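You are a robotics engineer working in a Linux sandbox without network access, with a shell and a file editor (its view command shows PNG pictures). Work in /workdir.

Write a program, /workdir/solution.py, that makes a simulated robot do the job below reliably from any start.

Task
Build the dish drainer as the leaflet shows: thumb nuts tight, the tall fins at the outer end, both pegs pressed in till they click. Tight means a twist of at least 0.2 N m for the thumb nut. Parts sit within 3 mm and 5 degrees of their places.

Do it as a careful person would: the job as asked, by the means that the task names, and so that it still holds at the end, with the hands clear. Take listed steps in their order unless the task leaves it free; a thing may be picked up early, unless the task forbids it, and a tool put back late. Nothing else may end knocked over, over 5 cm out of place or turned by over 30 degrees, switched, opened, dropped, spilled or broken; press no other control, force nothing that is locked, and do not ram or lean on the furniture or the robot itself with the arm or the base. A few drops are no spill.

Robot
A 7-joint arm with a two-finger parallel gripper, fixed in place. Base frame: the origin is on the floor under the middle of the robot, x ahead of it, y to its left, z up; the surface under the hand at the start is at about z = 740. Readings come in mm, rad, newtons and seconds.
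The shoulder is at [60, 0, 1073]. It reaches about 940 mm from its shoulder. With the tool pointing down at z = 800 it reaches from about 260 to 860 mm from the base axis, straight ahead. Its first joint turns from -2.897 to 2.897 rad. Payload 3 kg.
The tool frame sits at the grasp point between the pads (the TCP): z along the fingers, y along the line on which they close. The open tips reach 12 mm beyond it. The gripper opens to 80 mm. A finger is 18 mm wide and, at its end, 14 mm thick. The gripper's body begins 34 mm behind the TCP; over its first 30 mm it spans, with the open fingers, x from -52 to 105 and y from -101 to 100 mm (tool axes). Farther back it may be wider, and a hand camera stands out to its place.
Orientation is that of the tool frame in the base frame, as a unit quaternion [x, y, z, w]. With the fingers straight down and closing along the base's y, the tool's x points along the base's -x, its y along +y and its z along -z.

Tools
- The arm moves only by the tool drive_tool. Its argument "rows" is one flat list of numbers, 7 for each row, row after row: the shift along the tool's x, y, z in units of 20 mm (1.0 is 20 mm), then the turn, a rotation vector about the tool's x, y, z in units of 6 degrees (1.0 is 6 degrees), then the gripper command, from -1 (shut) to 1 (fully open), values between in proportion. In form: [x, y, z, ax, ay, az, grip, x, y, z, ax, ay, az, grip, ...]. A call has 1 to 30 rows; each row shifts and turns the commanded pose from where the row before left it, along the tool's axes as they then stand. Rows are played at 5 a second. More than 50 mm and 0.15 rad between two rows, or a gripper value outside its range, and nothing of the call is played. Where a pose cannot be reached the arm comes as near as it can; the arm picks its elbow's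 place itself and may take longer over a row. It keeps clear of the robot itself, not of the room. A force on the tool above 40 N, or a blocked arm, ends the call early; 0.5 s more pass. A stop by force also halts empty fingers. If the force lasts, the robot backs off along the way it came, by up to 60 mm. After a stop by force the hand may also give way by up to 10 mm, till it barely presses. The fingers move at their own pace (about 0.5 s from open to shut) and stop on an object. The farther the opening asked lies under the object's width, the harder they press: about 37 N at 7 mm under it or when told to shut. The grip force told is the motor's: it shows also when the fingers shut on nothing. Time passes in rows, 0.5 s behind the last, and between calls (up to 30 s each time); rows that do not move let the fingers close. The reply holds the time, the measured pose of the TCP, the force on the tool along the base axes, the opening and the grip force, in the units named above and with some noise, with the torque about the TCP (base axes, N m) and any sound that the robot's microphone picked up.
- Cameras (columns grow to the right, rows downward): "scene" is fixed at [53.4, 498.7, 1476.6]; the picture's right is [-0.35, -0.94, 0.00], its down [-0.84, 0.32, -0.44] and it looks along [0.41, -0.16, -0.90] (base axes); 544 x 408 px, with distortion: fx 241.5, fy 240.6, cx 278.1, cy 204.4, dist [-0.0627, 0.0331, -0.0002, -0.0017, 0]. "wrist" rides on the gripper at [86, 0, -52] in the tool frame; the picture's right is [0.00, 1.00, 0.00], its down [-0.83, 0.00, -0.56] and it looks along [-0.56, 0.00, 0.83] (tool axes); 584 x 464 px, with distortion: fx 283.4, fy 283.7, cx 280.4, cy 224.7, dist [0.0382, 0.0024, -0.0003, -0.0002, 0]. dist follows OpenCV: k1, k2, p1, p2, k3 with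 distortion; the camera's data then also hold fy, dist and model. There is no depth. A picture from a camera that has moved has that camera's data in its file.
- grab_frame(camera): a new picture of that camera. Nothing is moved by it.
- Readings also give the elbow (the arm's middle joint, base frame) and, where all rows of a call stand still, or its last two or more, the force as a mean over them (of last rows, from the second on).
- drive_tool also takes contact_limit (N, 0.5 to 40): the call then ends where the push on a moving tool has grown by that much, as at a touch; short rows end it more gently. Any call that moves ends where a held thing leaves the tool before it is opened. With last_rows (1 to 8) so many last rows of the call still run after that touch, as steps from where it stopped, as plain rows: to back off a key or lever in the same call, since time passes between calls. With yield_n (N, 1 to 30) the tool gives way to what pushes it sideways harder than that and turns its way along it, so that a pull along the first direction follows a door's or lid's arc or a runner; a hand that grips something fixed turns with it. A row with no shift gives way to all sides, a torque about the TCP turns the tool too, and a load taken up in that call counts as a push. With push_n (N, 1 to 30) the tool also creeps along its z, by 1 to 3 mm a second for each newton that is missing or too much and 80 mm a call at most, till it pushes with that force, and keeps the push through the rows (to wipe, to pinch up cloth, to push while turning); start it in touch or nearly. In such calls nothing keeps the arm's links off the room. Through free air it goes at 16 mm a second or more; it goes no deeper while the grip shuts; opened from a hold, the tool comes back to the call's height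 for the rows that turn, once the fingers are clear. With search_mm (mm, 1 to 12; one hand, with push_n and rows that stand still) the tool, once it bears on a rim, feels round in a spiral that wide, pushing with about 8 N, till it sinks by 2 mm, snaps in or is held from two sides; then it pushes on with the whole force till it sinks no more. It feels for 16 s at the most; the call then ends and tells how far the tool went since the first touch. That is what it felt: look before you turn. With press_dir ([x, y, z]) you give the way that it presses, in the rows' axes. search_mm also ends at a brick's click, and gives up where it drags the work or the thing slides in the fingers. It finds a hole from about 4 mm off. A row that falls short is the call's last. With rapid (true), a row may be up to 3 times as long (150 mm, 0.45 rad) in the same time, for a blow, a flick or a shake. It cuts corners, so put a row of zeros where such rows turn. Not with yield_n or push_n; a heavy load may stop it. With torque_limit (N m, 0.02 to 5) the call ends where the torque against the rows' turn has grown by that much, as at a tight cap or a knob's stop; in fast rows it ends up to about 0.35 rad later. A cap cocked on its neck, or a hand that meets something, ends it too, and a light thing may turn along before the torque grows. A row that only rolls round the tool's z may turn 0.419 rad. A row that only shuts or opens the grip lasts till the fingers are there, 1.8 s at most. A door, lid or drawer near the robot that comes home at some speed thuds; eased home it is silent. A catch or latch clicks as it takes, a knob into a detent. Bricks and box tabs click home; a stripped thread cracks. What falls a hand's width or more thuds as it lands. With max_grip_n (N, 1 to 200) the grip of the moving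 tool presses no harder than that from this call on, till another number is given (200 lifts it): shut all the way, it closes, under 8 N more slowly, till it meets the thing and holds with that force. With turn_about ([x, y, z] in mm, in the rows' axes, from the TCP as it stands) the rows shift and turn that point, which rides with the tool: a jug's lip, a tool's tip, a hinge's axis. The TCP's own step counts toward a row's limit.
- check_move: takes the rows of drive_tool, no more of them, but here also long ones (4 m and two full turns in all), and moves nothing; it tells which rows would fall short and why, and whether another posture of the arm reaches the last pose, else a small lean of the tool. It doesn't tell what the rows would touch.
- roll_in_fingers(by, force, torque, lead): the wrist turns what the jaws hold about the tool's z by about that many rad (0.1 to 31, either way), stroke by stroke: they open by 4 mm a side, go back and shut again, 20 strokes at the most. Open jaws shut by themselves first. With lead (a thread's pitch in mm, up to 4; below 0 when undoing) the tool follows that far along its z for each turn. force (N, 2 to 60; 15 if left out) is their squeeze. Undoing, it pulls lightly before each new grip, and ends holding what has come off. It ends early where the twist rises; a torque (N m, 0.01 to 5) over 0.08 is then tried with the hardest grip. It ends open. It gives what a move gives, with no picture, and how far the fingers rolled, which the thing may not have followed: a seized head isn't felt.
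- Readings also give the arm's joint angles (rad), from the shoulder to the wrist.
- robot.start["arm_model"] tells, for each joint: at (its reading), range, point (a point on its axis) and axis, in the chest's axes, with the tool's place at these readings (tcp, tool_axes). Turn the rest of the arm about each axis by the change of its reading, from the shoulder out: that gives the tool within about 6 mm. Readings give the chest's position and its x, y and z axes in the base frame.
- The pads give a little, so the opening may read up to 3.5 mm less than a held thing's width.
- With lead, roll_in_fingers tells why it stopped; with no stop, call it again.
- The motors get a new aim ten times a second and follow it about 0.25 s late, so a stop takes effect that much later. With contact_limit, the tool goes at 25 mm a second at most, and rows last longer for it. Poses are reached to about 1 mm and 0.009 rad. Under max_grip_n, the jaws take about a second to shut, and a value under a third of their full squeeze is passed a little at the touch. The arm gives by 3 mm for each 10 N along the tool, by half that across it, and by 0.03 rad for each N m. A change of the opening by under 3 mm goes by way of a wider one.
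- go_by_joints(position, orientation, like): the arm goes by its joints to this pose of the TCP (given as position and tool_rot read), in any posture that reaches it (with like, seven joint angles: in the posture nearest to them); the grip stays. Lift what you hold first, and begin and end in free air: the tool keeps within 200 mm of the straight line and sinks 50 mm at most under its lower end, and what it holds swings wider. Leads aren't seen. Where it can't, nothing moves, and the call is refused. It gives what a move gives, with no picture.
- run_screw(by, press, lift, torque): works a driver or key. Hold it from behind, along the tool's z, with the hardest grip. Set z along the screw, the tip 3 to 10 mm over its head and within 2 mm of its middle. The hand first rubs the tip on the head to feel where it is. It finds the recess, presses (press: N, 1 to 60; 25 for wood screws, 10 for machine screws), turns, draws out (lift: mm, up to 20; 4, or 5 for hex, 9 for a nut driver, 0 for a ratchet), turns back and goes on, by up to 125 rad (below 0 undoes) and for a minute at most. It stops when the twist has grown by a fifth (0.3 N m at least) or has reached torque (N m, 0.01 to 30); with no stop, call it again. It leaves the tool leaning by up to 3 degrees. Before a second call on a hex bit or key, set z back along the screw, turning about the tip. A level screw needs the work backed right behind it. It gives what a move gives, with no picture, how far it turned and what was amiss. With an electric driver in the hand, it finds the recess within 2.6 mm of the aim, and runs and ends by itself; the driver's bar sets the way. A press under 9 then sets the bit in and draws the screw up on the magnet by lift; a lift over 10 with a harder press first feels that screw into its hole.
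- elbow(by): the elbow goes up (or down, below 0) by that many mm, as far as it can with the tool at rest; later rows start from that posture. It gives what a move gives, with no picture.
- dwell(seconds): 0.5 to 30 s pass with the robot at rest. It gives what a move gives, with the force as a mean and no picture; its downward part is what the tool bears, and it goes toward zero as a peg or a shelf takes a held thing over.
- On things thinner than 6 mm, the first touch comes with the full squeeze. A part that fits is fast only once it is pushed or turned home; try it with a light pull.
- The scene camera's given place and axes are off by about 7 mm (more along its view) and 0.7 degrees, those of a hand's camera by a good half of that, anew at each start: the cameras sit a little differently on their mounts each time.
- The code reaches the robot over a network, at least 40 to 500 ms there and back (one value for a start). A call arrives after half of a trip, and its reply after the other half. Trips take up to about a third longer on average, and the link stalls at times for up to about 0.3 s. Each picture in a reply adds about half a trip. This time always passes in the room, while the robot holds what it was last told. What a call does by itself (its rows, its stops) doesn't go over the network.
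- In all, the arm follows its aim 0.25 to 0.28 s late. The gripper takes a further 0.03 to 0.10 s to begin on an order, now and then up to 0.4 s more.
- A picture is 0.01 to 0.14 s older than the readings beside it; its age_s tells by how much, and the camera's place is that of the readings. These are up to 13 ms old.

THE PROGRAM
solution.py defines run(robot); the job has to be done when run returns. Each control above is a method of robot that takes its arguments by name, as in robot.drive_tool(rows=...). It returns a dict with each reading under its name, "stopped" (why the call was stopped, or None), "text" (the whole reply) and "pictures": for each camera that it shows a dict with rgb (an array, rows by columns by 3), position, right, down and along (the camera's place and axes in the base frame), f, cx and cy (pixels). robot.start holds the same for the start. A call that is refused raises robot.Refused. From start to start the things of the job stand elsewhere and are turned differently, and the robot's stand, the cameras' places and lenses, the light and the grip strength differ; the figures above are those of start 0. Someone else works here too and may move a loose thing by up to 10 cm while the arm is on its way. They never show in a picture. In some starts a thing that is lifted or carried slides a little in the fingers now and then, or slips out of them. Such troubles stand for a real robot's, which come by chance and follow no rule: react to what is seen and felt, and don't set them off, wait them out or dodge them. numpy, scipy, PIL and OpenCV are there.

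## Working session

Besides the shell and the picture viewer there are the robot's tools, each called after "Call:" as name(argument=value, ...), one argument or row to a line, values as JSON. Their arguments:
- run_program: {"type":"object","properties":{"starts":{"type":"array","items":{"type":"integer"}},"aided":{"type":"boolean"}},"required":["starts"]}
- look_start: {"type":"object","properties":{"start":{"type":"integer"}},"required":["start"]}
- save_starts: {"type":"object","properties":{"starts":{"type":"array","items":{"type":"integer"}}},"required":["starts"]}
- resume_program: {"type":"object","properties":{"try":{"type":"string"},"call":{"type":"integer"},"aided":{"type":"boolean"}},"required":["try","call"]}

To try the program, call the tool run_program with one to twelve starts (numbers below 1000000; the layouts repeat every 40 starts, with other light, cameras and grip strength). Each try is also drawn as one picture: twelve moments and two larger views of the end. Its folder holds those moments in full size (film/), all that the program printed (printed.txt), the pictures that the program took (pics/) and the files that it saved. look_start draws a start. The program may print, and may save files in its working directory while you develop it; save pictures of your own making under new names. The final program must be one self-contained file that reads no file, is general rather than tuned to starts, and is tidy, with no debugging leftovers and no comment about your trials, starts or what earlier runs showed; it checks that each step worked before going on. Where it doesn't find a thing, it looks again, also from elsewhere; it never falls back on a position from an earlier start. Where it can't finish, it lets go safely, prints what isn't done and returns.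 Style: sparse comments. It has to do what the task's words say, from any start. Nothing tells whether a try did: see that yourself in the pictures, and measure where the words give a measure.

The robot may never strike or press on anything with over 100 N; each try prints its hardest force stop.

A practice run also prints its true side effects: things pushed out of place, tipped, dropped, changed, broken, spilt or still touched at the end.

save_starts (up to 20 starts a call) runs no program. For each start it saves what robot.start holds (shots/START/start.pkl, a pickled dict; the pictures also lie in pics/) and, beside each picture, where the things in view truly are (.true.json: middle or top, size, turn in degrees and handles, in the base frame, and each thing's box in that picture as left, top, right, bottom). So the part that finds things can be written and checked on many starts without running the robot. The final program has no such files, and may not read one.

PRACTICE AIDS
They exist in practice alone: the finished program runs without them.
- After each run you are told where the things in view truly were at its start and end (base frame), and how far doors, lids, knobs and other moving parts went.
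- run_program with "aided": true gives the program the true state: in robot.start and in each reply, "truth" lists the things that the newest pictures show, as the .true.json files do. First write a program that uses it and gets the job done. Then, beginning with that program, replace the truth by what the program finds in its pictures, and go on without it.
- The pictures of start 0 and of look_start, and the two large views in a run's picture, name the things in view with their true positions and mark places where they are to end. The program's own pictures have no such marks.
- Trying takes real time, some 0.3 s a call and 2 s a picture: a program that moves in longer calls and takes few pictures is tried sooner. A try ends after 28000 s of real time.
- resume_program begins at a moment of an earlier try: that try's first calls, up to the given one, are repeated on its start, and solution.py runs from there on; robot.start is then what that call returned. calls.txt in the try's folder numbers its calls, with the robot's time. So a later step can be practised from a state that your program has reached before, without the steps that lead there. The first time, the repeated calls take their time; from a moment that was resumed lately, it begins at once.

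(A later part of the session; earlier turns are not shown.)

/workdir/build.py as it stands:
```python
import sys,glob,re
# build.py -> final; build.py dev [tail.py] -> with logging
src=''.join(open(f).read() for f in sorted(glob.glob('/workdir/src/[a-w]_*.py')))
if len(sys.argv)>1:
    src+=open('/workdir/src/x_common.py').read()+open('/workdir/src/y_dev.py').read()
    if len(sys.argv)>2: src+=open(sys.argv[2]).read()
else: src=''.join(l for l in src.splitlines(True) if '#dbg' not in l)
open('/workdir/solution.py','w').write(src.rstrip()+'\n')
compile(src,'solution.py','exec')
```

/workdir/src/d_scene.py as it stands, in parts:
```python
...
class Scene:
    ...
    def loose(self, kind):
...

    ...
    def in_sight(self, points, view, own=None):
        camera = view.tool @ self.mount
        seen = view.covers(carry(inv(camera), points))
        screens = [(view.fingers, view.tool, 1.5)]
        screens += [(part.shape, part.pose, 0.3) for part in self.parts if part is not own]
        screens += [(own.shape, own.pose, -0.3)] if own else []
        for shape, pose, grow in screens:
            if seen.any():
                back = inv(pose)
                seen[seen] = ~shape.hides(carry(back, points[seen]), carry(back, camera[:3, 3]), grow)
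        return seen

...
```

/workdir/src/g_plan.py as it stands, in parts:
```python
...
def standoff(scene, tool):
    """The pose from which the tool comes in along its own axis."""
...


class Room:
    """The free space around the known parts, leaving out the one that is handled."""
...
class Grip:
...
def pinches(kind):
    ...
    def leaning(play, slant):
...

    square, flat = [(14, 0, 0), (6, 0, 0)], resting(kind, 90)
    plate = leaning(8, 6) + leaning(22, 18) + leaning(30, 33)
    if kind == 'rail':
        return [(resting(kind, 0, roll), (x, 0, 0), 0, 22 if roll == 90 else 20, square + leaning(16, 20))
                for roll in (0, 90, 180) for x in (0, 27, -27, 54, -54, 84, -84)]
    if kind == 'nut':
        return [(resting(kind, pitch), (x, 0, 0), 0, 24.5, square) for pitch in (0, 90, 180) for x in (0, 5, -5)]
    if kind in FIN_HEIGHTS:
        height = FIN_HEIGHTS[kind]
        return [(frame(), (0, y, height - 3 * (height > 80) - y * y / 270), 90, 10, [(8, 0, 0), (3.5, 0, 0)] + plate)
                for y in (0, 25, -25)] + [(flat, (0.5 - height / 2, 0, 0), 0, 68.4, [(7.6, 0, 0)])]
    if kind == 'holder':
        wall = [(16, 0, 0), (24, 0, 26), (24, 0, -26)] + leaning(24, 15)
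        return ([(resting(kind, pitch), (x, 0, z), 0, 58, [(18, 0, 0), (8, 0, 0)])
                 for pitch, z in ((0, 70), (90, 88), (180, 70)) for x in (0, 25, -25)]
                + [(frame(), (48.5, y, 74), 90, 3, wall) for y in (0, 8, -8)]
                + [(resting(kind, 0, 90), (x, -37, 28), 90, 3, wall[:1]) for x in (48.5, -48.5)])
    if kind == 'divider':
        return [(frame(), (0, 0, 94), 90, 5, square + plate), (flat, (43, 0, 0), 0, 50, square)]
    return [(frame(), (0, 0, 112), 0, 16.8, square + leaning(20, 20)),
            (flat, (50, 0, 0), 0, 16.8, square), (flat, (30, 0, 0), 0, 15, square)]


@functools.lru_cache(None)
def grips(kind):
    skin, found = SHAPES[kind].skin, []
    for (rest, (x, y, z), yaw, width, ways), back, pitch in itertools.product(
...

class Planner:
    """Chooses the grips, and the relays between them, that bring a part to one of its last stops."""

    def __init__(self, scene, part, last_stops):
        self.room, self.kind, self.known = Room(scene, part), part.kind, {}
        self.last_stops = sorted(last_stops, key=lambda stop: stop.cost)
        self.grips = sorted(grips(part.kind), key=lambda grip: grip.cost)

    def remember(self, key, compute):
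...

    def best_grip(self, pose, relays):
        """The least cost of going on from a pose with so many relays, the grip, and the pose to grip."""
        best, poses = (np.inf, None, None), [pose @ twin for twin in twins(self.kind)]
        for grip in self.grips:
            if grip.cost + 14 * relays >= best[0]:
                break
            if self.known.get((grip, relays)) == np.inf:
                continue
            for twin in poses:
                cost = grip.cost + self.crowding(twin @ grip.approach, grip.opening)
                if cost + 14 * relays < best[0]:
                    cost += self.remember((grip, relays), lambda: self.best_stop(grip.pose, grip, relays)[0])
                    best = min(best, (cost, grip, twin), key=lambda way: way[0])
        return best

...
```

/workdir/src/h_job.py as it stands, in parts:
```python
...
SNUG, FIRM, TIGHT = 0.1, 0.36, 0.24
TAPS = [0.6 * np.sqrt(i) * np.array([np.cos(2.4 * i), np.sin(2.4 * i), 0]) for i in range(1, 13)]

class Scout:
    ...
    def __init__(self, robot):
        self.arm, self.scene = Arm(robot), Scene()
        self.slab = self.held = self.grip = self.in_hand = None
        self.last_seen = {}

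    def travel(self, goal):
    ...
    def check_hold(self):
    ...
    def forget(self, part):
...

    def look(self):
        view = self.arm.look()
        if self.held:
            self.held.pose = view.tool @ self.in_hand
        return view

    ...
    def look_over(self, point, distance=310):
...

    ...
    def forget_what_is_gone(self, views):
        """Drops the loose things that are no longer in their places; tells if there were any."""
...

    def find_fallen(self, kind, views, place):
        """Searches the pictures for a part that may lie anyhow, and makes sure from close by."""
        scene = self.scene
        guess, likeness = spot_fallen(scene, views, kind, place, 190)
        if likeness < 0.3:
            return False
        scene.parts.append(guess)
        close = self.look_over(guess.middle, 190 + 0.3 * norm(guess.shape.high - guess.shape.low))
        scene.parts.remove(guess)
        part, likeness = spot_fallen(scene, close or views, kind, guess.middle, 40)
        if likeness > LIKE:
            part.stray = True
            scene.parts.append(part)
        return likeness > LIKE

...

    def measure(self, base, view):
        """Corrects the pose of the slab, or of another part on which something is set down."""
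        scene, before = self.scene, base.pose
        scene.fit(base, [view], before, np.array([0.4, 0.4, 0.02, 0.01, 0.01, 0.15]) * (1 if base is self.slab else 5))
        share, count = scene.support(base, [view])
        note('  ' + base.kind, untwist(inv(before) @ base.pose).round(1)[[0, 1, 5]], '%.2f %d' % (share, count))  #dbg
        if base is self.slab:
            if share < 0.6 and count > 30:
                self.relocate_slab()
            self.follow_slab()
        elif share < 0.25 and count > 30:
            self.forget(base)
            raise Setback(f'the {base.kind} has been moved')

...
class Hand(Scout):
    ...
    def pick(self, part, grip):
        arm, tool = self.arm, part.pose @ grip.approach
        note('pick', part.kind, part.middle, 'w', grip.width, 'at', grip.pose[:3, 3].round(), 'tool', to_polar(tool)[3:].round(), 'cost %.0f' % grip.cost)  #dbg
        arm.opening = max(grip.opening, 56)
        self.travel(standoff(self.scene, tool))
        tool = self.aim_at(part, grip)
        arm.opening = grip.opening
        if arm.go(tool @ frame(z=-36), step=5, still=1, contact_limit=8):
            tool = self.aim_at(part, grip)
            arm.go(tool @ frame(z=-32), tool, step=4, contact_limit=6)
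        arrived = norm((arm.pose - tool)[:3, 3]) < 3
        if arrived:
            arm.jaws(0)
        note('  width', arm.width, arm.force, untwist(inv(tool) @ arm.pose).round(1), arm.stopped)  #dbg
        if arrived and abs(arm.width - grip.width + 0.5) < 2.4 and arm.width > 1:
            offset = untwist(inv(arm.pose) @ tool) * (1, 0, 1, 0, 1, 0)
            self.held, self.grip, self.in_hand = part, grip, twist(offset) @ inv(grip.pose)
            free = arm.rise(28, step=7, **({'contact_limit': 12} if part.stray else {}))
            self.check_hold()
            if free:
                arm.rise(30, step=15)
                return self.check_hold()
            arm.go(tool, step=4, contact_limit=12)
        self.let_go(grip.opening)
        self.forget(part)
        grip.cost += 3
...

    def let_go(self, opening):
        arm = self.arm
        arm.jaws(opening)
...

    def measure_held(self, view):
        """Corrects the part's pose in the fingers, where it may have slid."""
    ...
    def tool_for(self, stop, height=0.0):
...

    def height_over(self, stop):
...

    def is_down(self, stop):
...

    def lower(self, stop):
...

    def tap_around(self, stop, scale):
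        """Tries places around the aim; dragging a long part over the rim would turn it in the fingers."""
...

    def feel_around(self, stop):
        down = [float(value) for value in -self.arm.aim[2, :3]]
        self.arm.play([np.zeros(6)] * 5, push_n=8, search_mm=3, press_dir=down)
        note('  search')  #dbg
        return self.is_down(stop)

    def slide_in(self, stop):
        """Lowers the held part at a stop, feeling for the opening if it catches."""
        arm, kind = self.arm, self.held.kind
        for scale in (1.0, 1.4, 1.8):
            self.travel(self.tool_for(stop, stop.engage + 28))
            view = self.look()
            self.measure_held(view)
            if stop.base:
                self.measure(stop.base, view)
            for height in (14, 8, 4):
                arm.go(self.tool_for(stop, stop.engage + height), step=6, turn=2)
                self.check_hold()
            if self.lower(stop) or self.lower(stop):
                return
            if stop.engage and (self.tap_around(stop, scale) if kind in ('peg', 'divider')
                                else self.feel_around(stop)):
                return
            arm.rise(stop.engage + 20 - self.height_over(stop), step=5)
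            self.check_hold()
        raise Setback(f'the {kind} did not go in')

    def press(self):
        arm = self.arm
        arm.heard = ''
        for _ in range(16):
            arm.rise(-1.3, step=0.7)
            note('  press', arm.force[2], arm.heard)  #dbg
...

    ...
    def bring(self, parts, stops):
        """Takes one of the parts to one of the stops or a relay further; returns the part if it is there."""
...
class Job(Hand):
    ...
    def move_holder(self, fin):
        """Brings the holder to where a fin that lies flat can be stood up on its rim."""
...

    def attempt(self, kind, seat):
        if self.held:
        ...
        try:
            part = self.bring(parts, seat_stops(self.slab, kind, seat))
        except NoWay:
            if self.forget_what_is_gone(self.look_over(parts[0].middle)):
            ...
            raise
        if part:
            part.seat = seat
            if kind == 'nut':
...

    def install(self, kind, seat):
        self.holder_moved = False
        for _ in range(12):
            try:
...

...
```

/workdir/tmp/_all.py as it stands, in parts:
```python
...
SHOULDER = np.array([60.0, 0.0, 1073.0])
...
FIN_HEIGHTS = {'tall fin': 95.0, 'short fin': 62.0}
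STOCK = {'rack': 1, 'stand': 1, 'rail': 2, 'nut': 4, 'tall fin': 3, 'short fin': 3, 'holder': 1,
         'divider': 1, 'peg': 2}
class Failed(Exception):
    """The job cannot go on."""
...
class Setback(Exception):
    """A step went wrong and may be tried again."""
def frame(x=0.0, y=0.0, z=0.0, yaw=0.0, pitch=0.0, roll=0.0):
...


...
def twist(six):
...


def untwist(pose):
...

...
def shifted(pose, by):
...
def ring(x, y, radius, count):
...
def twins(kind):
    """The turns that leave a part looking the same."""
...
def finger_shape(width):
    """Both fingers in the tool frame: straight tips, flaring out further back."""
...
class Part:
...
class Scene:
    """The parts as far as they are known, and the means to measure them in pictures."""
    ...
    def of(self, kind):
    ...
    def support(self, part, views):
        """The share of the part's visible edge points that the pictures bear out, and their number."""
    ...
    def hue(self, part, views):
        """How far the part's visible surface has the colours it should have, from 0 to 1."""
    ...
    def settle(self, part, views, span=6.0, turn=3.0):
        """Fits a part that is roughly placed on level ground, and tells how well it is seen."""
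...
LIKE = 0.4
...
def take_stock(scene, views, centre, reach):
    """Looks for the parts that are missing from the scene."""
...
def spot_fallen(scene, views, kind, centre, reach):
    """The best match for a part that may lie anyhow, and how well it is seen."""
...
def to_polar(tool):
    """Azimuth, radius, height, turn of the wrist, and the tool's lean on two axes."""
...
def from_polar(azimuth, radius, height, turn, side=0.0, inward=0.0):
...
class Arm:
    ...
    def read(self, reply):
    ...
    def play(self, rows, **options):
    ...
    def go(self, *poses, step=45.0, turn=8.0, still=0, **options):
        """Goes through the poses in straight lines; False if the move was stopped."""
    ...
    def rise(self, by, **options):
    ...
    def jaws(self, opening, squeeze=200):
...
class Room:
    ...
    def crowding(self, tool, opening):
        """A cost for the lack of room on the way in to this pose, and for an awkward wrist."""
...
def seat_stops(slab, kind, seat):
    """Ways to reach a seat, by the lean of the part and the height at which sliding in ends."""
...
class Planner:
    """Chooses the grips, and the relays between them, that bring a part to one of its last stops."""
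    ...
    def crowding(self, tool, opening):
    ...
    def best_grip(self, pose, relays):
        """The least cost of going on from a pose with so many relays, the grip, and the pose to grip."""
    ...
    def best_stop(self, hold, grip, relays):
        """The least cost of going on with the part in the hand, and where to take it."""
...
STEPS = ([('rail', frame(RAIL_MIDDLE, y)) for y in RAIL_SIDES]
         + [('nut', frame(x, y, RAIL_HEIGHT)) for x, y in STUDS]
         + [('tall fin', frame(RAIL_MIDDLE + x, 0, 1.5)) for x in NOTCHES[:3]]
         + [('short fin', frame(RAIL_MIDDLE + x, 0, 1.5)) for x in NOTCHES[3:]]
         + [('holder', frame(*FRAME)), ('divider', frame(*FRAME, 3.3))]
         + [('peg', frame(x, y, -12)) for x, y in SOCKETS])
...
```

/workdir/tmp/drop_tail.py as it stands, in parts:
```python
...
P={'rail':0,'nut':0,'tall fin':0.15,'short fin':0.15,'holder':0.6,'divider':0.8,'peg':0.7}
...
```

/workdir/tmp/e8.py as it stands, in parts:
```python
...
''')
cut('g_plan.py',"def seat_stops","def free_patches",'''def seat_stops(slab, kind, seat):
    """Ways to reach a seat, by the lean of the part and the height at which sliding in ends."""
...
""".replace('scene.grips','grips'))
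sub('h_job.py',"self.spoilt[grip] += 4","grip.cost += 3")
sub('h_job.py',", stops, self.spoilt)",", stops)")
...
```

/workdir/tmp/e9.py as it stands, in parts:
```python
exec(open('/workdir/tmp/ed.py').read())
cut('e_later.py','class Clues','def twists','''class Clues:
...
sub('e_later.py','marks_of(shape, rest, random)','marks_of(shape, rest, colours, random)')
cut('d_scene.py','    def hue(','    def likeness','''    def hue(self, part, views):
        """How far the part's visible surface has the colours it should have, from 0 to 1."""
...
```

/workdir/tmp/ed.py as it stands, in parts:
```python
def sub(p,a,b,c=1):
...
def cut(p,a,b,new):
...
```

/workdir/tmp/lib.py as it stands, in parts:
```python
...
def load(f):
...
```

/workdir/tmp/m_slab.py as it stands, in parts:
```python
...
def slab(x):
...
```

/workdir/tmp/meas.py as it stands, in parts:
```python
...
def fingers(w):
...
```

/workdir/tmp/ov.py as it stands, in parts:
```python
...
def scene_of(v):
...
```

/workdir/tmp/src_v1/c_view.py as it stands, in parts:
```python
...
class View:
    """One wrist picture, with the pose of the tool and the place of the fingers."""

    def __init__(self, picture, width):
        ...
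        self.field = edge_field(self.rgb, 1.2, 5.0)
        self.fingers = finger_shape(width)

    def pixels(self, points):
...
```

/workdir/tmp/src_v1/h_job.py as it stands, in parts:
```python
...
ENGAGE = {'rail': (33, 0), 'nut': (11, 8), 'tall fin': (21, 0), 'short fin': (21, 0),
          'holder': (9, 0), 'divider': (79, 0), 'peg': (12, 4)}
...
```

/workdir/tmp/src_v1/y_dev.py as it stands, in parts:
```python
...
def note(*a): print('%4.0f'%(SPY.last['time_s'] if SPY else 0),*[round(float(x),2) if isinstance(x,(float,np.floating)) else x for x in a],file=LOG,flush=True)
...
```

```bash
cd /workdir; export OMP_NUM_THREADS=1; cat > tmp/pl.py <<'EOF'
__name__='x'; exec(open('/workdir/tmp/ov.py').read())
for i,(d,pic,kind,parts,table,border) in enumerate(pickle.load(open('/workdir/tmp/cases.pkl','rb'))):
    if sys.argv[1:] and str(i) not in sys.argv[1:]: continue
    sc=Scene(); sc.table,sc.border=table,border
    for k,p,s in parts: q=Part(k,p); q.seat=s; sc.parts.append(q)
    part=sc.parts[-1]; slab=sc.of('slab')[0]
    seat=next(s for k,s in STEPS if k==kind and not any(q.seat is not None and np.allclose(q.seat,s) for q in sc.parts))
    t=time.time(); P=Planner(sc,part,seat_stops(slab,kind,seat)); res='NOWAY'
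    for relays in range(4):
        c,g,pose=P.best_grip(part.pose,relays)
        if g:
            st=P.best_stop(g.pose,g,relays)[1]
            res=f'relays {relays} cost {c:.0f} w {g.width} at {g.pose[:3,3].round()} tool {to_polar(pose@g.approach)[3:].round()} -> {st.base and st.base.kind} up {st.pose[2,:3].round(1)}'; break
    else:
        n=[g.width for g in P.grips if any(P.crowding(part.pose@tw@g.approach,g.opening)<np.inf for tw in twins(kind))]
        res+=f' first grips {len(n)} {set(n)}'
    print(i,d[-7:],kind,part.pose[2,:3].round(1),res,'%.0fs'%(time.time()-t),flush=True)
EOF
python3 tmp/pl.py; python3 - <<'EOF'
import pickle
for p in (328,330,332):
    print([t for t in pickle.load(open(f'/workdir/runs/021_start57/p0{p}.pkl','rb'))['truth'] if 'cutlery holder' in t['name']])
EOF
```

```text
0 start46 short fin [-1. -0. -0.] NOWAY first grips 4 {68.4} 4s
1 start57 tall fin [-0.  -0.3  1. ] relays 0 cost 4 w 10 at [ 0.  0. 92.] tool [-29.  -8. -14.] -> slab up [0. 0. 1.] 0s
2 start57 holder [-0. -0.  1.] relays 0 cost 0 w 58 at [ 0.  0. 70.] tool [85.  0.  0.] -> slab up [0. 0. 1.] 0s
3 start59 nut [-0.  0. -1.] relays 3 cost 31 w 24.5 at [-0.  0.  1.] tool [36. -0. -0.] -> None up [-0.  0. -1.] 10s
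4 start59 nut [-1.  0. -0.] relays 1 cost 15 w 24.5 at [-5.  0. 13.] tool [ 10.   4. -24.] -> None up [-0.3  0.   1. ] 5s
5 start61 short fin [0.8 0.  0.5] NOWAY first grips 0 set() 0s
6 start63 nut [-0.  0. -1.] relays 2 cost 32 w 24.5 at [-0.  0. -2.] tool [  0.   0. -24.] -> None up [ 1.   0.  -0.3] 9s
7 start63 nut [-1. -0. -0.] relays 1 cost 15 w 24.5 at [-5.  0. 13.] tool [ 49.  18. -16.] -> None up [-0.3  0.   1. ] 6s
8 start63 tall fin [ 0.  -0.3  0.9] relays 0 cost 4 w 10 at [ 0.  0. 92.] tool [-13.  -2. -19.] -> slab up [0. 0. 1.] 0s
9 start65 short fin [-1. -0. -0.] relays 2 cost 21 w 68.4 at [-8.  0.  1.] tool [55. -0.  0.] -> None up [-1.  0.  0.] 4s
10 start66 short fin [-1.  -0.3 -0. ] NOWAY first grips 5 {68.4} 4s
11 start68 tall fin [-1.  -0.2  0. ] NOWAY first grips 0 set() 0s
12 start68 peg [-1. -0.  0.] relays 0 cost 7 w 15 at [-7.  0. 92.] tool [ 2. -0.  0.] -> slab up [0. 0. 1.] 0s
13 start69 tall fin [0.8 0.1 0.6] relays 0 cost 17 w 10 at [ 0. 25. 90.] tool [-48. -42.  11.] -> slab up [0. 0. 1.] 0s
14 start70 short fin [-1.  -0.2 -0.2] NOWAY first grips 3 {68.4} 4s
15 start70 peg [-1. -0.  0.] relays 0 cost 15 w 16.8 at [ -8.   0. 112.] tool [ 36. -31.  -9.] -> slab up [0. 0. 1.] 0s
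16 start70 peg [-1. -0.  0.] relays 0 cost 15 w 16.8 at [ -8.   0. 112.] tool [ 36. -31.  -9.] -> slab up [0. 0. 1.] 0s
17 start70 peg [-1.   0.  -0.1] NOWAY first grips 0 set() 0s
18 start71 tall fin [-0.8  0.1 -0.6] NOWAY first grips 0 set() 0s
19 start71 short fin [-0.9 -0.1 -0.4] relays 2 cost 16 w 68.4 at [-8.  0.  1.] tool [-85.  23.   6.] -> None up [-1.  0.  0.] 4s
20 start71 short fin [ 1.  0. -0.] relays 1 cost 12 w 68.4 at [-10.   0.   1.] tool [ -9.  -2. -12.] -> holder up [0. 0. 1.] 4s
21 start71 divider [-1.  0.  0.] relays 0 cost 12 w 50 at [-13.   0.  94.] tool [ 82. -24.   3.] -> slab up [0. 0. 1.] 0s
22 start72 tall fin [ 0.5 -0.   0.8] relays 0 cost 2 w 10 at [ 0.  0. 92.] tool [-42.  24. -21.] -> slab up [0. 0. 1.] 0s
23 start72 divider [-0.9 -0.4  0. ] NOWAY first grips 0 set() 0s
24 start73 short fin [-0.7  0.  -0.7] NOWAY first grips 0 set() 0s
25 start73 peg [-1. -0.  0.] relays 1 cost 12 w 15 at [-8.  0. 92.] tool [-45.  -8.  -8.] -> None up [-1.  0.  0.] 3s
26 start74 tall fin [-0.7 -0.3  0.6] relays 0 cost 11 w 10 at [ 0. 25. 90.] tool [-12.  32.   4.] -> slab up [0. 0. 1.] 0s
27 start75 tall fin [-0.9  0.2  0.3] NOWAY first grips 0 set() 0s
28 start75 peg [-1. -0.  0.] NOWAY first grips 0 set() 0s
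29 start76 short fin [-1.   0.3 -0. ] NOWAY first grips 3 {68.4} 4s
30 start76 peg [-1. -0.  0.] relays 0 cost 8 w 16.8 at [ -8.   0. 112.] tool [142.   7.   9.] -> slab up [0. 0. 1.] 1s
31 start79 tall fin [-0.7 -0.3  0.6] relays 0 cost 10 w 10 at [ 0. 25. 90.] tool [-34.  37.  -2.] -> slab up [0. 0. 1.] 0s
32 start79 tall fin [ 0.6 -0.   0.8] relays 0 cost 5 w 10 at [ 0.  0. 92.] tool [-48.  22. -25.] -> slab up [0. 0. 1.] 0s
[{'name': 'cutlery holder', 'centre': [818.0, 232.0, 781.0], 'size': [100.0, 58.0, 82.0], 'yaw': 101.0, 'tilt': 0, 'foot_top_z': [740.0, 822.0]}]
[{'name': 'cutlery holder', 'centre': [818.0, 232.0, 781.0], 'size': [100.0, 58.0, 82.0], 'yaw': 101.0, 'tilt': 0, 'foot_top_z': [740.0, 822.0]}]
[{'name': 'cutlery holder', 'centre': [818.0, 232.0, 781.0], 'size': [100.0, 58.0, 82.0], 'yaw': 101.0, 'tilt': 0, 'foot_top_z': [740.0, 822.0]}]
```

```bash
cd /workdir; export OMP_NUM_THREADS=1; sed -n 24,75p runs/023_start77/log.txt | sed 's/  */ /g' | cut -c1-150
```

```text
 36 pick rail [402. 174.2 751.2] w 20 at [ 0. 0. 15.] tool [103. 0. 0.] cost 0
 69 [p0022]
 69 seen 0.98 [ 0. -0.2 0. 0. 0. -0.1]
 73 [p0024]
 73 seen 0.92 [-0.3 -0.1 0.2 -0. 0. 0. ]
 77 width 19.6 [ 0.6 -0.2 0.8] [ 0.8 -0.6 -0.1 0.1 0.1 -0.2] None
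 79 to slab [456. 356. 757.] up [0. 0. 1.] tool [97. -0. -0.]
 82 [p0030]
 82 in hand 0.76 [ 0.2 -0. -0.5 0. 0.1 0. ]
 82 in hand 0.76 [ 0.3 -0. -0.6 0. 0.1 0. ]
 82 slab [-0.1 -0. -0.1] 0.98 81
 87 down [ 0.5 0.8 32.4] [-0.9 -1. 0. ] in row 5: the force on the tool 
 88 down [ 0.3 0.5 32.2] [ 0.3 -0.4 1.7] in row 3: the force on the tool 
 106 search
 106 down [-5.5 -6. 5.5] [ 4.9 -2.3 8.6] 
 108 LOST [447.9 347.5 820.1] None 
 109 SETBACK the rail slipped out of the fingers
 115 [p0040]
 118 [p0042]
 120 [p0044]
 120 fallen rail [449. 351. 768.] up [-0. 0. 10.] 0.73 0.67
 135 [p0046]
 138 [p0048]
 140 [p0050]
 140 fallen rail [449. 350. 768.] up [-0. 0. 10.] 0.78 0.74
 140 pick rail [448.9 350.2 768.1] w 20 at [ 0. 0. 15.] tool [99. 0. -0.] cost 0
 148 [p0052]
 148 seen 0.92 [ 0.3 0.2 -0. 0. 0. -0. ]
 152 [p0054]
 152 seen 0.90 [-0.3 -0. 0.1 0. 0. -0. ]
 156 width 19.6 [ 0.5 -0.6 -0.6] [-0.3 0.4 0.6 -0.1 0. 0.2] None
 158 to slab [456. 356. 757.] up [0. 0. 1.] tool [97. -0. -0.]
 160 [p0060]
 160 in hand 0.76 [ 0.1 -0.1 -0.3 -0. 0.1 -0. ]
 160 in hand 0.76 [ 0.1 -0.1 -0.3 -0. 0.1 -0. ]
 160 slab [ 0. 0.1 -0. ] 0.05 84
 169 [p0063]
 172 [p0065]
 175 [p0067]
 175 WARN slab relocated [532.6 338.9 765.3] 0.52
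 175 FAILED rail the slab was lost
 175 to None [155. 445. 740.] up [0. 0. 1.] tool [12. -0. -0.]
 187 [p0070]
 187 in hand 0.76 [ 0. -0. -0.1 0. 0.1 0.1]
 187 in hand 0.76 [ 0. -0. -0.1 0. 0.1 0.1]
 192 down [ 0. -0. 0.4] [ 0.7 -0.2 -0.6] in row 6: the force on the tool 
 196 END
```

```bash
cd /workdir; export OMP_NUM_THREADS=1; sed -n 29,40p runs/023_start77/calls.txt | cut -c1-260; python3 - <<'EOF'
import pickle
for p in (22,30,40,60,63):
    o=pickle.load(open(f'/workdir/runs/023_start77/p{p:04d}.pkl','rb'))
    print(p,[(t['name'][:9],t['centre'],t.get('yaw'),t['tilt']) for t in o['truth'] if 'slab' in t['name'] or 'rail' in t['name']], o['parts'][0][1][:3,3])
EOF
python3 tmp/ov.py tmp/o1.png 3 0.8 runs/023_start77/p00{30,60,63,65,67}.pkl
```

```text
29 82.0 s drive_tool
30 82.0 s grab_frame
31 83.4 s drive_tool
32 84.4 s drive_tool
33 85.2 s drive_tool
34 86.7 s drive_tool
35 87.9 s drive_tool
36 105.7 s drive_tool
37 108.3 s drive_tool
38 109.0 s drive_tool
39 115.0 s drive_tool
40 115.1 s grab_frame
22 [('drainer s', [541.0, 342.0, 765.0], -41.0, 0), ('notched r', [403.0, 174.0, 751.0], -50.0, 0), ('notched r', [474.0, 192.0, 751.0], -43.0, 0)] [539.50375822 342.83865722 757.22883101]
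30 [('drainer s', [541.0, 342.0, 765.0], -41.0, 0), ('notched r', [455.0, 354.0, 828.0], -41.0, 1), ('notched r', [474.0, 192.0, 751.0], -43.0, 0)] [539.50375822 342.83865722 757.22883101]
40 [('drainer s', [534.0, 338.0, 765.0], -39.0, 0), ('notched r', [449.0, 350.0, 768.0], -39.0, 0), ('notched r', [474.0, 192.0, 751.0], -43.0, 0)] [539.44322374 342.86503714 757.23194065]
60 [('drainer s', [534.0, 338.0, 765.0], -39.0, 0), ('notched r', [457.0, 356.0, 830.0], -41.0, 0), ('notched r', [474.0, 192.0, 751.0], -43.0, 0)] [539.44322374 342.86503714 757.23194065]
63 [('drainer s', [534.0, 338.0, 765.0], -39.0, 0), ('notched r', [484.0, 361.0, 1090.0], 161.0, 4), ('notched r', [474.0, 192.0, 751.0], -43.0, 0)] [539.49773469 342.88686221 757.23193868]
```

View /workdir/tmp/o1.png

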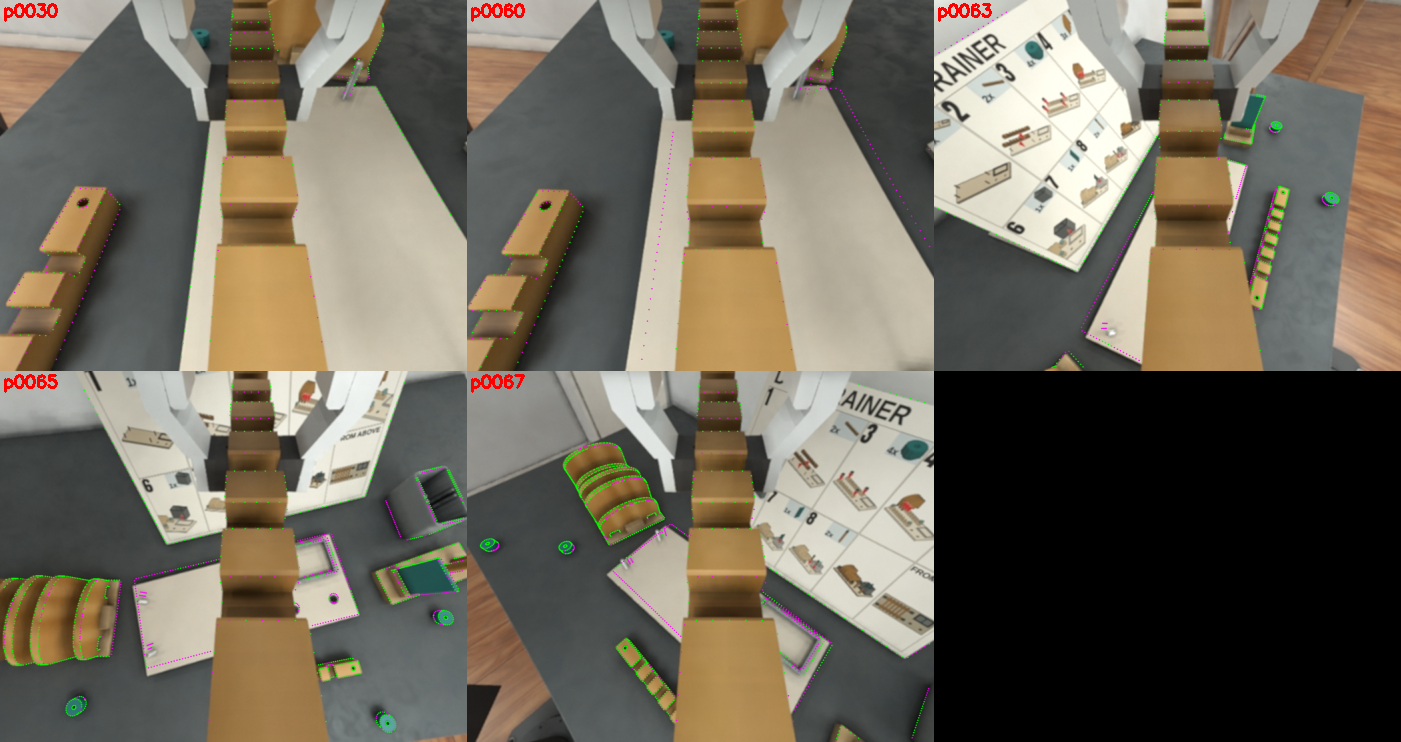

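```bash
cd /workdir; cat > tmp/ins.py <<'EOF'
import sys,glob,re,collections
nums=lambda s:[float(x) for x in re.findall(r'-?\d+\.?\d*',s)]
C=collections.defaultdict(collections.Counter); V='-v' in sys.argv
for d in sorted(sum([glob.glob('/workdir/runs/%s*'%a) for a in sys.argv[1:] if a!='-v'],[])):
    try: L=open(d+'/log.txt').read().splitlines()
    except: continue
    kind=None; seq=[]; on=False
    for l in L+['0 pick x']:
        if ' pick ' in l:
            if seq and on:
                C[kind][''.join(s[0] for s in seq)]+=1
                if len(seq)>2 and V: print(d[-11:],kind,' '.join(s[1] for s in seq)[:230])
            kind=l.split('pick ')[1].split(' [')[0]; seq=[]; on=False
        if ' to slab' in l: on=True
        if 'down [' in l: v=nums(l.split('down')[1]); seq.append(('d','(%.1f %.1f %.1f)'%tuple(v[:3])))
        if ' search' in l: seq.append(('S','S'))
        if 'LOST' in l: seq.append(('L','L'))
for k in C: print(k,dict(C[k]))
EOF
python3 tmp/ins.py 020 021 022 023 -v; ls runs | cut -c1-3 | uniq -c | tr '\n' ' '
```

```text
020_start44 nut (-0.1 -0.1 2.9) (0.6 0.2 3.1) S (-0.4 3.2 -2.5)
020_start44 nut (-0.3 -0.9 3.9) (-0.2 -0.8 3.9) S (-0.3 2.0 -1.5)
020_start44 nut (-0.9 1.5 3.4) (-0.9 1.1 3.5) S (1.4 3.0 -1.4)
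020_start44 nut (-0.5 -0.8 3.1) (-0.4 -0.8 3.1) S (1.0 3.7 -2.2)
020_start44 tall fin (0.7 0.9 10.3) (0.6 1.2 10.0) S (-0.8 0.5 0.8)
020_start46 nut (-0.5 -0.1 4.0) (-0.6 -0.1 4.1) S (0.1 1.8 -0.9)
020_start46 nut (-0.1 -0.4 4.0) (-0.1 -0.3 4.0) S (-0.4 2.4 -1.0)
020_start46 nut (-0.5 -0.3 3.0) (-0.6 -0.4 3.0) S (2.2 2.1 -2.0)
020_start46 nut (0.5 -0.0 3.6) (0.6 -0.1 3.6) S (1.3 1.9 -1.5)
020_start46 tall fin (-0.3 0.6 9.8) (0.5 0.3 9.3) S (0.8 -2.1 0.9)
020_start46 short fin (0.4 0.6 6.0) (0.3 0.3 5.7) S (-0.5 -1.0 -1.7)
021_start56 nut (-0.2 0.6 4.7) (-0.2 0.6 4.6) S (0.0 -0.8 0.8)
021_start57 holder (0.2 0.2 6.6) (0.3 0.3 6.6) S (-1.8 0.7 -2.4)
021_start58 tall fin (0.6 -0.2 10.8) (0.4 -0.1 10.5) S (0.7 2.9 0.7)
021_start60 nut (0.9 0.7 4.4) (0.9 0.7 4.3) S (0.8 0.2 0.6)
021_start60 tall fin (-0.8 -0.0 10.2) (-0.9 -0.4 10.2) S (-1.3 0.7 0.5)
021_start61 nut (1.4 0.0 4.9) (1.1 0.1 4.6) S (-0.7 -2.0 0.9)
021_start61 tall fin (0.8 -0.0 4.2) (0.6 -0.0 4.1) S (-1.5 -0.1 1.6)
021_start63 rail (-0.2 -0.7 31.3) (-0.4 -0.7 26.2) S (0.8 0.4 0.2)
021_start64 rail (0.5 0.4 31.5) (-0.0 0.2 22.8) S (0.3 -0.2 0.3)
021_start65 rail (-0.2 0.3 31.9) (-0.4 -0.3 22.3) S (0.8 0.5 0.0)
021_start65 short fin (0.3 1.1 15.5) (-1.1 1.9 5.9) S (-1.9 2.5 -2.9)
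021_start66 rail (-1.0 -0.3 21.5) (-0.7 -0.4 20.1) S (-0.7 -2.3 -0.4)
021_start66 rail (0.1 -1.0 31.7) (0.9 -0.3 23.5) S (-0.1 -2.1 0.7)
021_start67 rail (0.8 0.3 31.8) (0.8 0.5 31.9) S (0.8 -0.5 0.4)
022_start56 rail (-0.2 -0.5 15.1) (-0.4 -0.6 15.2) S (0.1 0.1 -0.2)
023_start68 short fin (0.1 0.9 7.1) (0.2 0.8 7.0) S (1.0 -0.6 -2.0)
023_start68 divider (0.2 -0.1 77.5) (0.6 0.6 77.4) (-0.3 1.4 77.5) (0.5 0.1 77.6) (0.6 0.6 -0.3)
023_start69 rail (0.7 0.9 32.2) (0.5 0.7 31.8) S (-0.1 0.6 0.3)
023_start69 tall fin (1.1 0.7 10.5) (0.7 0.0 10.1) S (0.8 0.9 0.8)
023_start71 divider (-0.0 0.0 67.1) (-0.0 -0.2 67.1) (-0.6 0.1 67.1) (0.4 -1.0 67.0) (0.5 0.4 -2.5)
023_start73 holder (0.3 0.7 8.2) (-0.0 0.9 7.4) S (-2.2 -2.2 -0.4)
023_start74 rail (-0.1 -0.6 31.5) (-0.1 -0.4 11.5) S (-3.0 -2.6 -0.4)
023_start75 short fin (1.1 0.0 16.1) (0.1 0.3 6.7) S (1.1 -0.1 -2.0)
023_start75 short fin (0.8 0.2 10.9) (0.3 0.0 10.6) S (1.4 0.8 1.9)
023_start76 peg (0.3 -0.4 2.7) (0.4 -0.5 2.7) (-0.1 0.3 6.2) (-0.2 -0.9 6.2) (1.0 1.0 6.0) (-1.1 0.1 6.1) (1.7 -0.6 6.2) (-0.1 1.3 6.2) (-0.6 -1.6 6.2) (1.9 1.1 6.4) (-1.6 1.3 6.3) (1.3 -1.9 5.5) (0.5 1.7 6.1) (-1.4 -0.9 6.3) (-0.2 -1.0 1.7)
023_start77 rail (0.5 0.8 32.4) (0.3 0.5 32.2) S (-5.5 -6.0 5.5) L
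023_start78 short fin (0.2 1.1 4.8) (-0.1 0.5 4.8) S (0.5 -0.8 -2.7)
023_start79 rail (-0.2 0.5 32.8) (-0.1 -0.4 31.9) S (-1.3 -0.8 0.5)
rail {'d': 40, 'L': 8, 'dd': 8, 'ddSd': 10, 'ddSdL': 1}
nut {'ddSd': 11, 'd': 47, 'L': 8, 'dd': 4}
tall fin {'d': 50, 'ddSd': 6, 'dd': 6, 'L': 15}
short fin {'d': 35, 'ddSd': 6, 'L': 7, 'dd': 3}
holder {'d': 8, 'L': 5, 'ddSd': 2, 'dd': 1}
divider {'d': 6, 'L': 3, 'ddddd': 2}
peg {'d': 7, 'L': 8, 'dd': 1, 'ddddddddddddddd': 1}
      1 002       1 004       1 005       1 006       1 007       2 008      12 009       1 010       1 011       1 012       1 013       1 014       1 015       1 016       1 017       3 018      12 019       2 020      12 021       3 022      12 023 
```

```bash
cd /workdir; export OMP_NUM_THREADS=1; cat > tmp/t9.py <<'EOF'
__name__='x'; exec(open('/workdir/tmp/ov.py').read())
vs=[load(f'runs/023_start77/p00{n}.pkl') for n in (63,65,67)]
sc=scene_of(vs[0]); sc.tint=vs[0].o['tint']; slab=sc.of('slab')[0]; held=sc.parts[vs[0].o['held']]
for span,turn in((12,4),(2,1)): print(sc.settle(slab,vs,span,turn),sc.support(slab,vs),sc.hue(slab,vs),slab.middle)
for v in vs:
    held.pose=v.o['parts'][v.o['held']][1]; print(sc.support(slab,[v]),sc.hue(slab,[v]))
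EOF
python3 tmp/t9.py
```

```text
0.586604505578758 (np.float64(0.6254589963280294), 817) 0.5720452964305878 [532.61 338.82 765.26]
0.5869364241718452 (np.float64(0.6254589963280294), 817) 0.5722841024398804 [532.61 338.81 765.29]
(np.float64(0.9747899159663865), 119) 0.999999950000005
(np.float64(0.8777777777777778), 270) 0.9766980157130165
(np.float64(0.8697478991596639), 238) 0.9602724906144784
```

```bash
cd /workdir; export OMP_NUM_THREADS=1; cp -r src tmp/src_v2; cat > tmp/e10.py <<'EOF'
exec(open('/workdir/tmp/ed.py').read())
sub('c_view.py',"        self.fingers = finger_shape(width)\n","        self.fingers, self.carried = finger_shape(width), {}\n")
sub('c_view.py','the pose of the tool and the place of the fingers','the poses of the tool, the fingers and what they carry')
sub('d_scene.py',"screens += [(part.shape, part.pose, 0.3) for part in self.parts if part is not own]","screens += [(part.shape, view.carried.get(part, part.pose), 0.3)\n                    for part in self.parts if part is not own]")
sub('h_job.py',"            self.held.pose = view.tool @ self.in_hand\n","            self.held.pose = view.carried[self.held] = view.tool @ self.in_hand\n")
cut('h_job.py','    def find_fallen','    def measure(self, base','''    def find_fallen(self, kind, views, place, enough):
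        """Searches the pictures for a part that may lie anyhow, and makes sure from close by."""
        scene = self.scene
        guess, likeness = spot_fallen(scene, views, kind, place, 190)
        if likeness < LIKE:
            return False
        scene.parts.append(guess)
        close = self.look_over(guess.middle, 190 + 0.3 * norm(guess.shape.high - guess.shape.low))
        scene.parts.remove(guess)
        part, likeness = spot_fallen(scene, close or views, kind, guess.middle, 40)
        if likeness > enough:
            part.stray = True
            scene.parts.append(part)
        return likeness > enough

    def find(self, kind):
        """Looks from ever more places for a missing thing, first where it was last seen."""
        scene, middle = self.scene, to_polar(self.slab.pose)[0]
        places = [from_polar(middle + turn, radius, scene.table, 0)[:3, 3] for radius, turn in
                  ((700, 25), (700, 0), (720, -25), (680, -45), (400, -40), (350, 0), (400, 40), (650, 50))]
        last = self.last_seen.get(kind)
        if last is not None:
            places = [last] + sorted(places, key=lambda place: norm(place - last))
        for enough, place in itertools.product((0.7, 0.55), places):
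            views, count = self.look_over(place), len(scene.of(kind))
            if not views:
                continue
            fallen = last is not None and kind in ENGAGE
            found = fallen and self.find_fallen(kind, views, place, enough)
            changed = self.forget_what_is_gone(views)
            if changed or not fallen:
                take_stock(scene, views, place, 280)
            if found or changed or len(scene.of(kind)) > count:
                return
        raise Failed(f'a {kind} was not found')

    def find_all(self):
        for _ in range(25):
            missing = list(filter(self.scene.lacks, STOCK))
            if not missing:
                return
            self.find(missing[0])
        raise Failed('the parts could not be told apart')

''')
cut('h_job.py',"        if arrived and abs(arm.width - grip.width + 0.5)","    def let_go",'''        # A part that leans on something may stand askew in the fingers until it is lifted.
        most = grip.opening - 2 if part.stray else grip.width + 1.9
        if arrived and max(1, grip.width - 2.9) < arm.width < most:
            offset = untwist(inv(arm.pose) @ tool) * (1, 0, 1, 0, 1, 0)
            self.held, self.grip, self.in_hand = part, grip, twist(offset) @ inv(grip.pose)
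            free = arm.rise(28, step=7, **({'contact_limit': 14} if part.stray else {}))
            self.check_hold()
            free = free and arm.rise(30, step=15)
            self.check_hold()
            note('  lifted', free, arm.width, arm.force) if part.stray else 0  #dbg
            if free and abs(arm.width - grip.width + 0.5) < 2.4:
                return
            arm.go(tool, step=4, contact_limit=8)
        self.let_go(grip.opening)
        self.forget(part)
        self.misses += 1
        grip.cost += 3
        raise Setback(f'the {part.kind} could not be picked up')

    def drag(self, part):
        """Presses the shut fingers on a part that cannot be gripped, and draws it into the open."""
        arm, (tool, shift) = self.arm, plan_drag(self.scene, part)
        note('drag', part.kind, part.middle.round(), 'at', tool[:3, 3].round(), 'by', shift.round())  #dbg
        arm.opening = 56
        self.travel(standoff(self.scene, tool))
        arm.jaws(0, 10)
        arm.go(tool @ frame(z=-20), step=12)
        arm.go(tool @ frame(z=8), step=2, contact_limit=3)
        note('  touch', (arm.pose - tool)[:3, 3], arm.force)  #dbg
        arm.go(shifted(arm.aim, shift), step=4.2, push_n=5)
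        note('  dragged', (arm.pose - tool)[:3, 3], arm.force, arm.stopped)  #dbg
        arm.rise(70, step=10)
        part.pose, self.misses = shifted(part.pose, shift), 0
        self.forget(part)

''')
sub('h_job.py',"        self.last_seen = {}\n","        self.last_seen, self.misses, self.holder_moved = {}, 0, False\n")
cut('h_job.py','    def tap_around','    def feel_around','''    def is_on_rim(self, stop):
        return self.height_over(stop) > stop.engage - 4

    def tap_around(self, stop, offsets):
        """Tries places around the aim; dragging a long part over the rim would turn it in the fingers."""
        error = self.height_over(stop) - stop.engage
        if self.held.kind == 'peg' and abs(error) > 1.8:
            # The picture fixes the tip but for its distance, which the touch now tells.
            ray = self.arm.pose[:3, :3] @ (self.in_hand - self.scene.mount)[:3, 3]
            self.in_hand = shifted(self.in_hand, -error / ray[2] * ray @ self.arm.pose[:3, :3])
            note('  WARN tip', error)  #dbg
        for offset in offsets:
            if self.held.kind == 'rail' and not self.is_on_rim(stop):
                break
            self.arm.rise(4, step=4)
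            self.arm.go(shifted(self.tool_for(stop, self.height_over(stop)), offset))
            if self.lower(stop):
                return True
        return False

''')
cut('h_job.py','    def feel_around','    def press','''    def feel_around(self, stop):
        down = [float(value) for value in -self.arm.aim[2, :3]]
        self.arm.play([np.zeros(6)] * 5, push_n=8, search_mm=3, press_dir=down)
        note('  search')  #dbg
        return self.is_down(stop)

    def work_in(self, stop, scale):
        kind = self.held.kind
        if kind in ('peg', 'divider'):
            return self.tap_around(stop, scale * TAPS)
        if kind == 'rail' and self.tap_around(stop, 0.6 * scale * TAPS[:6]):
            return True
        return self.feel_around(stop) or not self.is_on_rim(stop) and self.feel_around(stop)

    def slide_in(self, stop):
        """Lowers the held part at a stop, feeling for the opening if it catches."""
        for scale in (1.0, 1.4, 1.8):
            self.travel(self.tool_for(stop, stop.engage + 28))
            view = self.look()
            self.measure_held(view)
            if stop.base:
                self.measure(stop.base, view)
            for height in (14, 8, 4):
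                self.arm.go(self.tool_for(stop, stop.engage + height), step=6, turn=2)
                self.check_hold()
            if self.lower(stop) or self.lower(stop) or stop.engage and self.work_in(stop, scale):
                return
            self.arm.rise(stop.engage + 20 - self.height_over(stop), step=5)
            self.check_hold()
        raise Setback(f'the {self.held.kind} did not go in')

''')
sub('h_job.py',"TAPS = [0.6 * np.sqrt(i) * np.array([np.cos(2.4 * i), np.sin(2.4 * i), 0]) for i in range(1, 13)]","TAPS = np.array([frame(yaw=137.5 * i)[:3, 0] * 0.6 * np.sqrt(i) for i in range(1, 13)])")
cut('h_job.py',"        try:\n            part = self.bring(parts, seat_stops","        if part:\n",'''        if self.misses > 2 and parts[0].stray:
            return self.drag(parts[0])
        try:
            part = self.bring(parts, seat_stops(self.slab, kind, seat))
        except NoWay:
            return self.make_way(parts[0])
''')
sub('h_job.py',"    def attempt(self, kind, seat):",'''    def make_way(self, part):
        """Changes things so that a part for which no plan was found can be brought to its seat."""
        if self.forget_what_is_gone(self.look_over(part.middle)):
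            return
        graspable = Planner(self.scene, part, []).can_grip(part.pose)
        if graspable and part.kind in FIN_HEIGHTS and self.scene.loose('holder') and not self.holder_moved:
            self.move_holder(part)
        else:
            self.drag(part)

    def attempt(self, kind, seat):''')
sub('h_job.py',"        self.holder_moved = False\n        for _ in range(12):","        self.misses, self.holder_moved = 0, False\n        for _ in range(16):")
sub('g_plan.py',"    def best_grip(self, pose, relays):",'''    def can_grip(self, pose):
        return any(self.crowding(pose @ twin @ grip.approach, grip.opening) < np.inf
                   for grip in self.grips for twin in twins(self.kind))

    def best_grip(self, pose, relays):''')
s=open('/workdir/src/g_plan.py').read()
s+='''

def plan_drag(scene, part):
    """Where the shut fingers can press on a part, and the shift that takes it to the most room."""
    room, skin = Room(scene, part), part.skin
    solid, plan = cKDTree(room.cloud), cKDTree(room.cloud[:, :2])
    shifts = []
    for bearing in range(0, 360, 15):
        contacts = np.sum(solid.query(skin[::4])[0] < 3)
        for length in range(10, 121, 10):
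            shift = frame(yaw=bearing)[:3, 0] * length
            if np.sum(solid.query(skin[::4] + shift)[0] < 3) > contacts + 0.02 * len(skin[::4]):
                break
            middle = part.middle + shift
            space = min(plan.query((skin[::4] + shift)[:, :2])[0].min(), 30)
            outside = min(0, cv2.pointPolygonTest(scene.border, tuple(middle[:2]), True))
            far = max(0, abs(norm((middle - SHOULDER)[:2]) - 520) - 160)
            shifts.append((space + (outside - far) / 3 - length / 20, shift))
    spots = part.middle[:2] + np.vstack([(0, 0), ring(0, 0, 14, 6), ring(0, 0, 30, 10)])
    for _, shift in sorted(shifts, key=lambda way: -way[0]):
        for spot, turn in itertools.product(spots, (20, 65, -25, 110, -70, 155)):
            distances = norm(skin[:, :2] - spot, axis=1)
            if distances.min() < 4:
                tool = from_polar(*to_polar(frame(*spot))[:2], skin[distances < 13, 2].max() + 12, turn)
                path = [shifted(tool, share * shift) for share in (0, 0.25, 0.5, 0.75, 1)]
                if all(room.crowding(pose, 0) < np.inf for pose in path):
                    return tool, shift
    raise Failed(f'no way was found to pick up the {part.kind}')
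'''
open('/workdir/src/g_plan.py','w').write(s)
cut('g_plan.py',"    if kind in FIN_HEIGHTS:\n        height = FIN","    if kind == 'holder':\n        wall",'''    if kind in FIN_HEIGHTS:
        height = FIN_HEIGHTS[kind]
        edge = [(frame(), (0, y, height - 3 * (height > 80) - y * y / 270), 90, 10,
                 [(8, 0, 0), (3.5, 0, 0)] + plate + leaning(40, 45)) for y in (0, 25, -25, 48, -48)]
        foot = [(flat, (0.5 - height / 2, 0, 0), 0, 68.4, [(7.6, 0, 0)] + leaning(9, 12))]
        return edge + foot + [(flat, (0, 0, 0), 90, height, [(14, 0, 0)] + leaning(17, 25))] * (height < 70)
''')
cut('g_plan.py',"    if kind == 'divider':\n        return [(frame(), (0, 0, 94)","\n\n@functools",'''    if kind == 'divider':
        return [(frame(), (0, 0, 94), 90, 5, square + plate)] + [
            (flat, (x, 0, 0), 0, 50, square + leaning(18, 20)) for x in (43, 0)]
    return [(frame(), (0, 0, 112), 0, 16.8, square + leaning(20, 20)),
            (flat, (50, 0, 0), 0, 16.8, square)] + [(flat, (x, 0, 0), 0, 15, square) for x in (30, 0, -30)]
''')
sub('g_plan.py','''class Planner:''','''class Planner:''')
EOF
python3 tmp/e10.py; cat >> tmp/pl.py <<'EOF'
    if 'NOWAY' in res:
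        t=time.time()
        try: tool,shift=plan_drag(sc,part); print('     drag',(tool[:3,3]-part.middle).round(),shift.round(),'space',cKDTree(Room(sc,part).cloud[:,:2]).query((part.skin+shift)[:,:2])[0].min().round(),'%.0fs'%(time.time()-t))
        except Failed as e: print('     no drag')
EOF
python3 tmp/pl.py 0 5 9 10 11 13 14 17 18 19 23 24 26 27 28 29
```

```text
0 start46 short fin [-1. -0. -0.] NOWAY first grips 7 {68.4} 6s
     drag [ 0.  0. 17.] [-18. -68.   0.] space 0.0 0s
5 start61 short fin [0.8 0.  0.5] relays 0 cost 27 w 10 at [ 0. 48. 53.] tool [-38.  -4.  19.] -> slab up [-0.2  0.   1. ] 0s
9 start65 short fin [-1. -0. -0.] relays 2 cost 27 w 62.0 at [-8.  0. 31.] tool [143.  -0.   0.] -> None up [-1.  0.  0.] 5s
10 start66 short fin [-1.  -0.3 -0. ] NOWAY first grips 7 {68.4} 6s
     drag [ 0.  0. 21.] [-85. -85.   0.] space 19.0 0s
11 start68 tall fin [-1.  -0.2  0. ] NOWAY first grips 0 set() 0s
     drag [-0. -0. 19.] [-42. -42.   0.] space 31.0 0s
13 start69 tall fin [0.8 0.1 0.6] relays 0 cost 15 w 10 at [ 0. 48. 83.] tool [-65. -22.  26.] -> slab up [0. 0. 1.] 0s
14 start70 short fin [-1.  -0.2 -0.2] NOWAY first grips 5 {68.4, 62.0} 7s
     drag [ 0.  0. 21.] [-55. -95.   0.] space 19.0 0s
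17 start70 peg [-1.   0.  -0.1] relays 1 cost 19 w 15 at [-9.  0. 32.] tool [  9.   3. -16.] -> None up [-1.  0.  0.] 5s
18 start71 tall fin [-0.8  0.1 -0.6] NOWAY first grips 0 set() 0s
     drag [ 0. -0. 27.] [-87.  23.   0.] space 26.0 0s
19 start71 short fin [-0.9 -0.1 -0.4] relays 2 cost 16 w 68.4 at [-8.  0.  1.] tool [-85.  23.   6.] -> None up [-1.  0.  0.] 5s
23 start72 divider [-0.9 -0.4  0. ] NOWAY first grips 0 set() 0s
     drag [  7. -12.  12.] [ 10. -39.   0.] space 28.0 0s
24 start73 short fin [-0.7  0.  -0.7] relays 2 cost 25 w 68.4 at [-8.  0.  1.] tool [ 71. -49.   8.] -> None up [-1.  0.  0.] 4s
26 start74 tall fin [-0.7 -0.3  0.6] relays 0 cost 10 w 10 at [ 0. 48. 83.] tool [-6. 34. 16.] -> slab up [0. 0. 1.] 0s
27 start75 tall fin [-0.9  0.2  0.3] NOWAY first grips 0 set() 0s
     drag [ 0. -0. 23.] [-20.   0.   0.] space 0.0 0s
28 start75 peg [-1. -0.  0.] relays 1 cost 9 w 15 at [-7.  0. 32.] tool [ 9. -0.  0.] -> None up [-1.  0.  0.] 5s
29 start76 short fin [-1.   0.3 -0. ] NOWAY first grips 5 {68.4} 5s
     drag [ 0. -0. 20.] [-120.    0.    0.] space 17.0 0s
```

```bash
cd /workdir; export OMP_NUM_THREADS=1; python3 -m pyflakes tmp/_all.py 2>/dev/null | head; python3 tmp/c5.py 0 12 2>&1 | tail -8; python3 build.py dev
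```

```text
0 0.87 [] [] [array([-56. ,   0.4,  18. ]), array([-0. ,  0.1,  6.1]), array([55.9,  0.3,  6. ])] 31s
12 0.93 [] [] [array([-55.9,   0.1,  18.1]), array([-0.6, -0.1,  6. ]), array([54.8, -0.8,  6. ])] 32s
```

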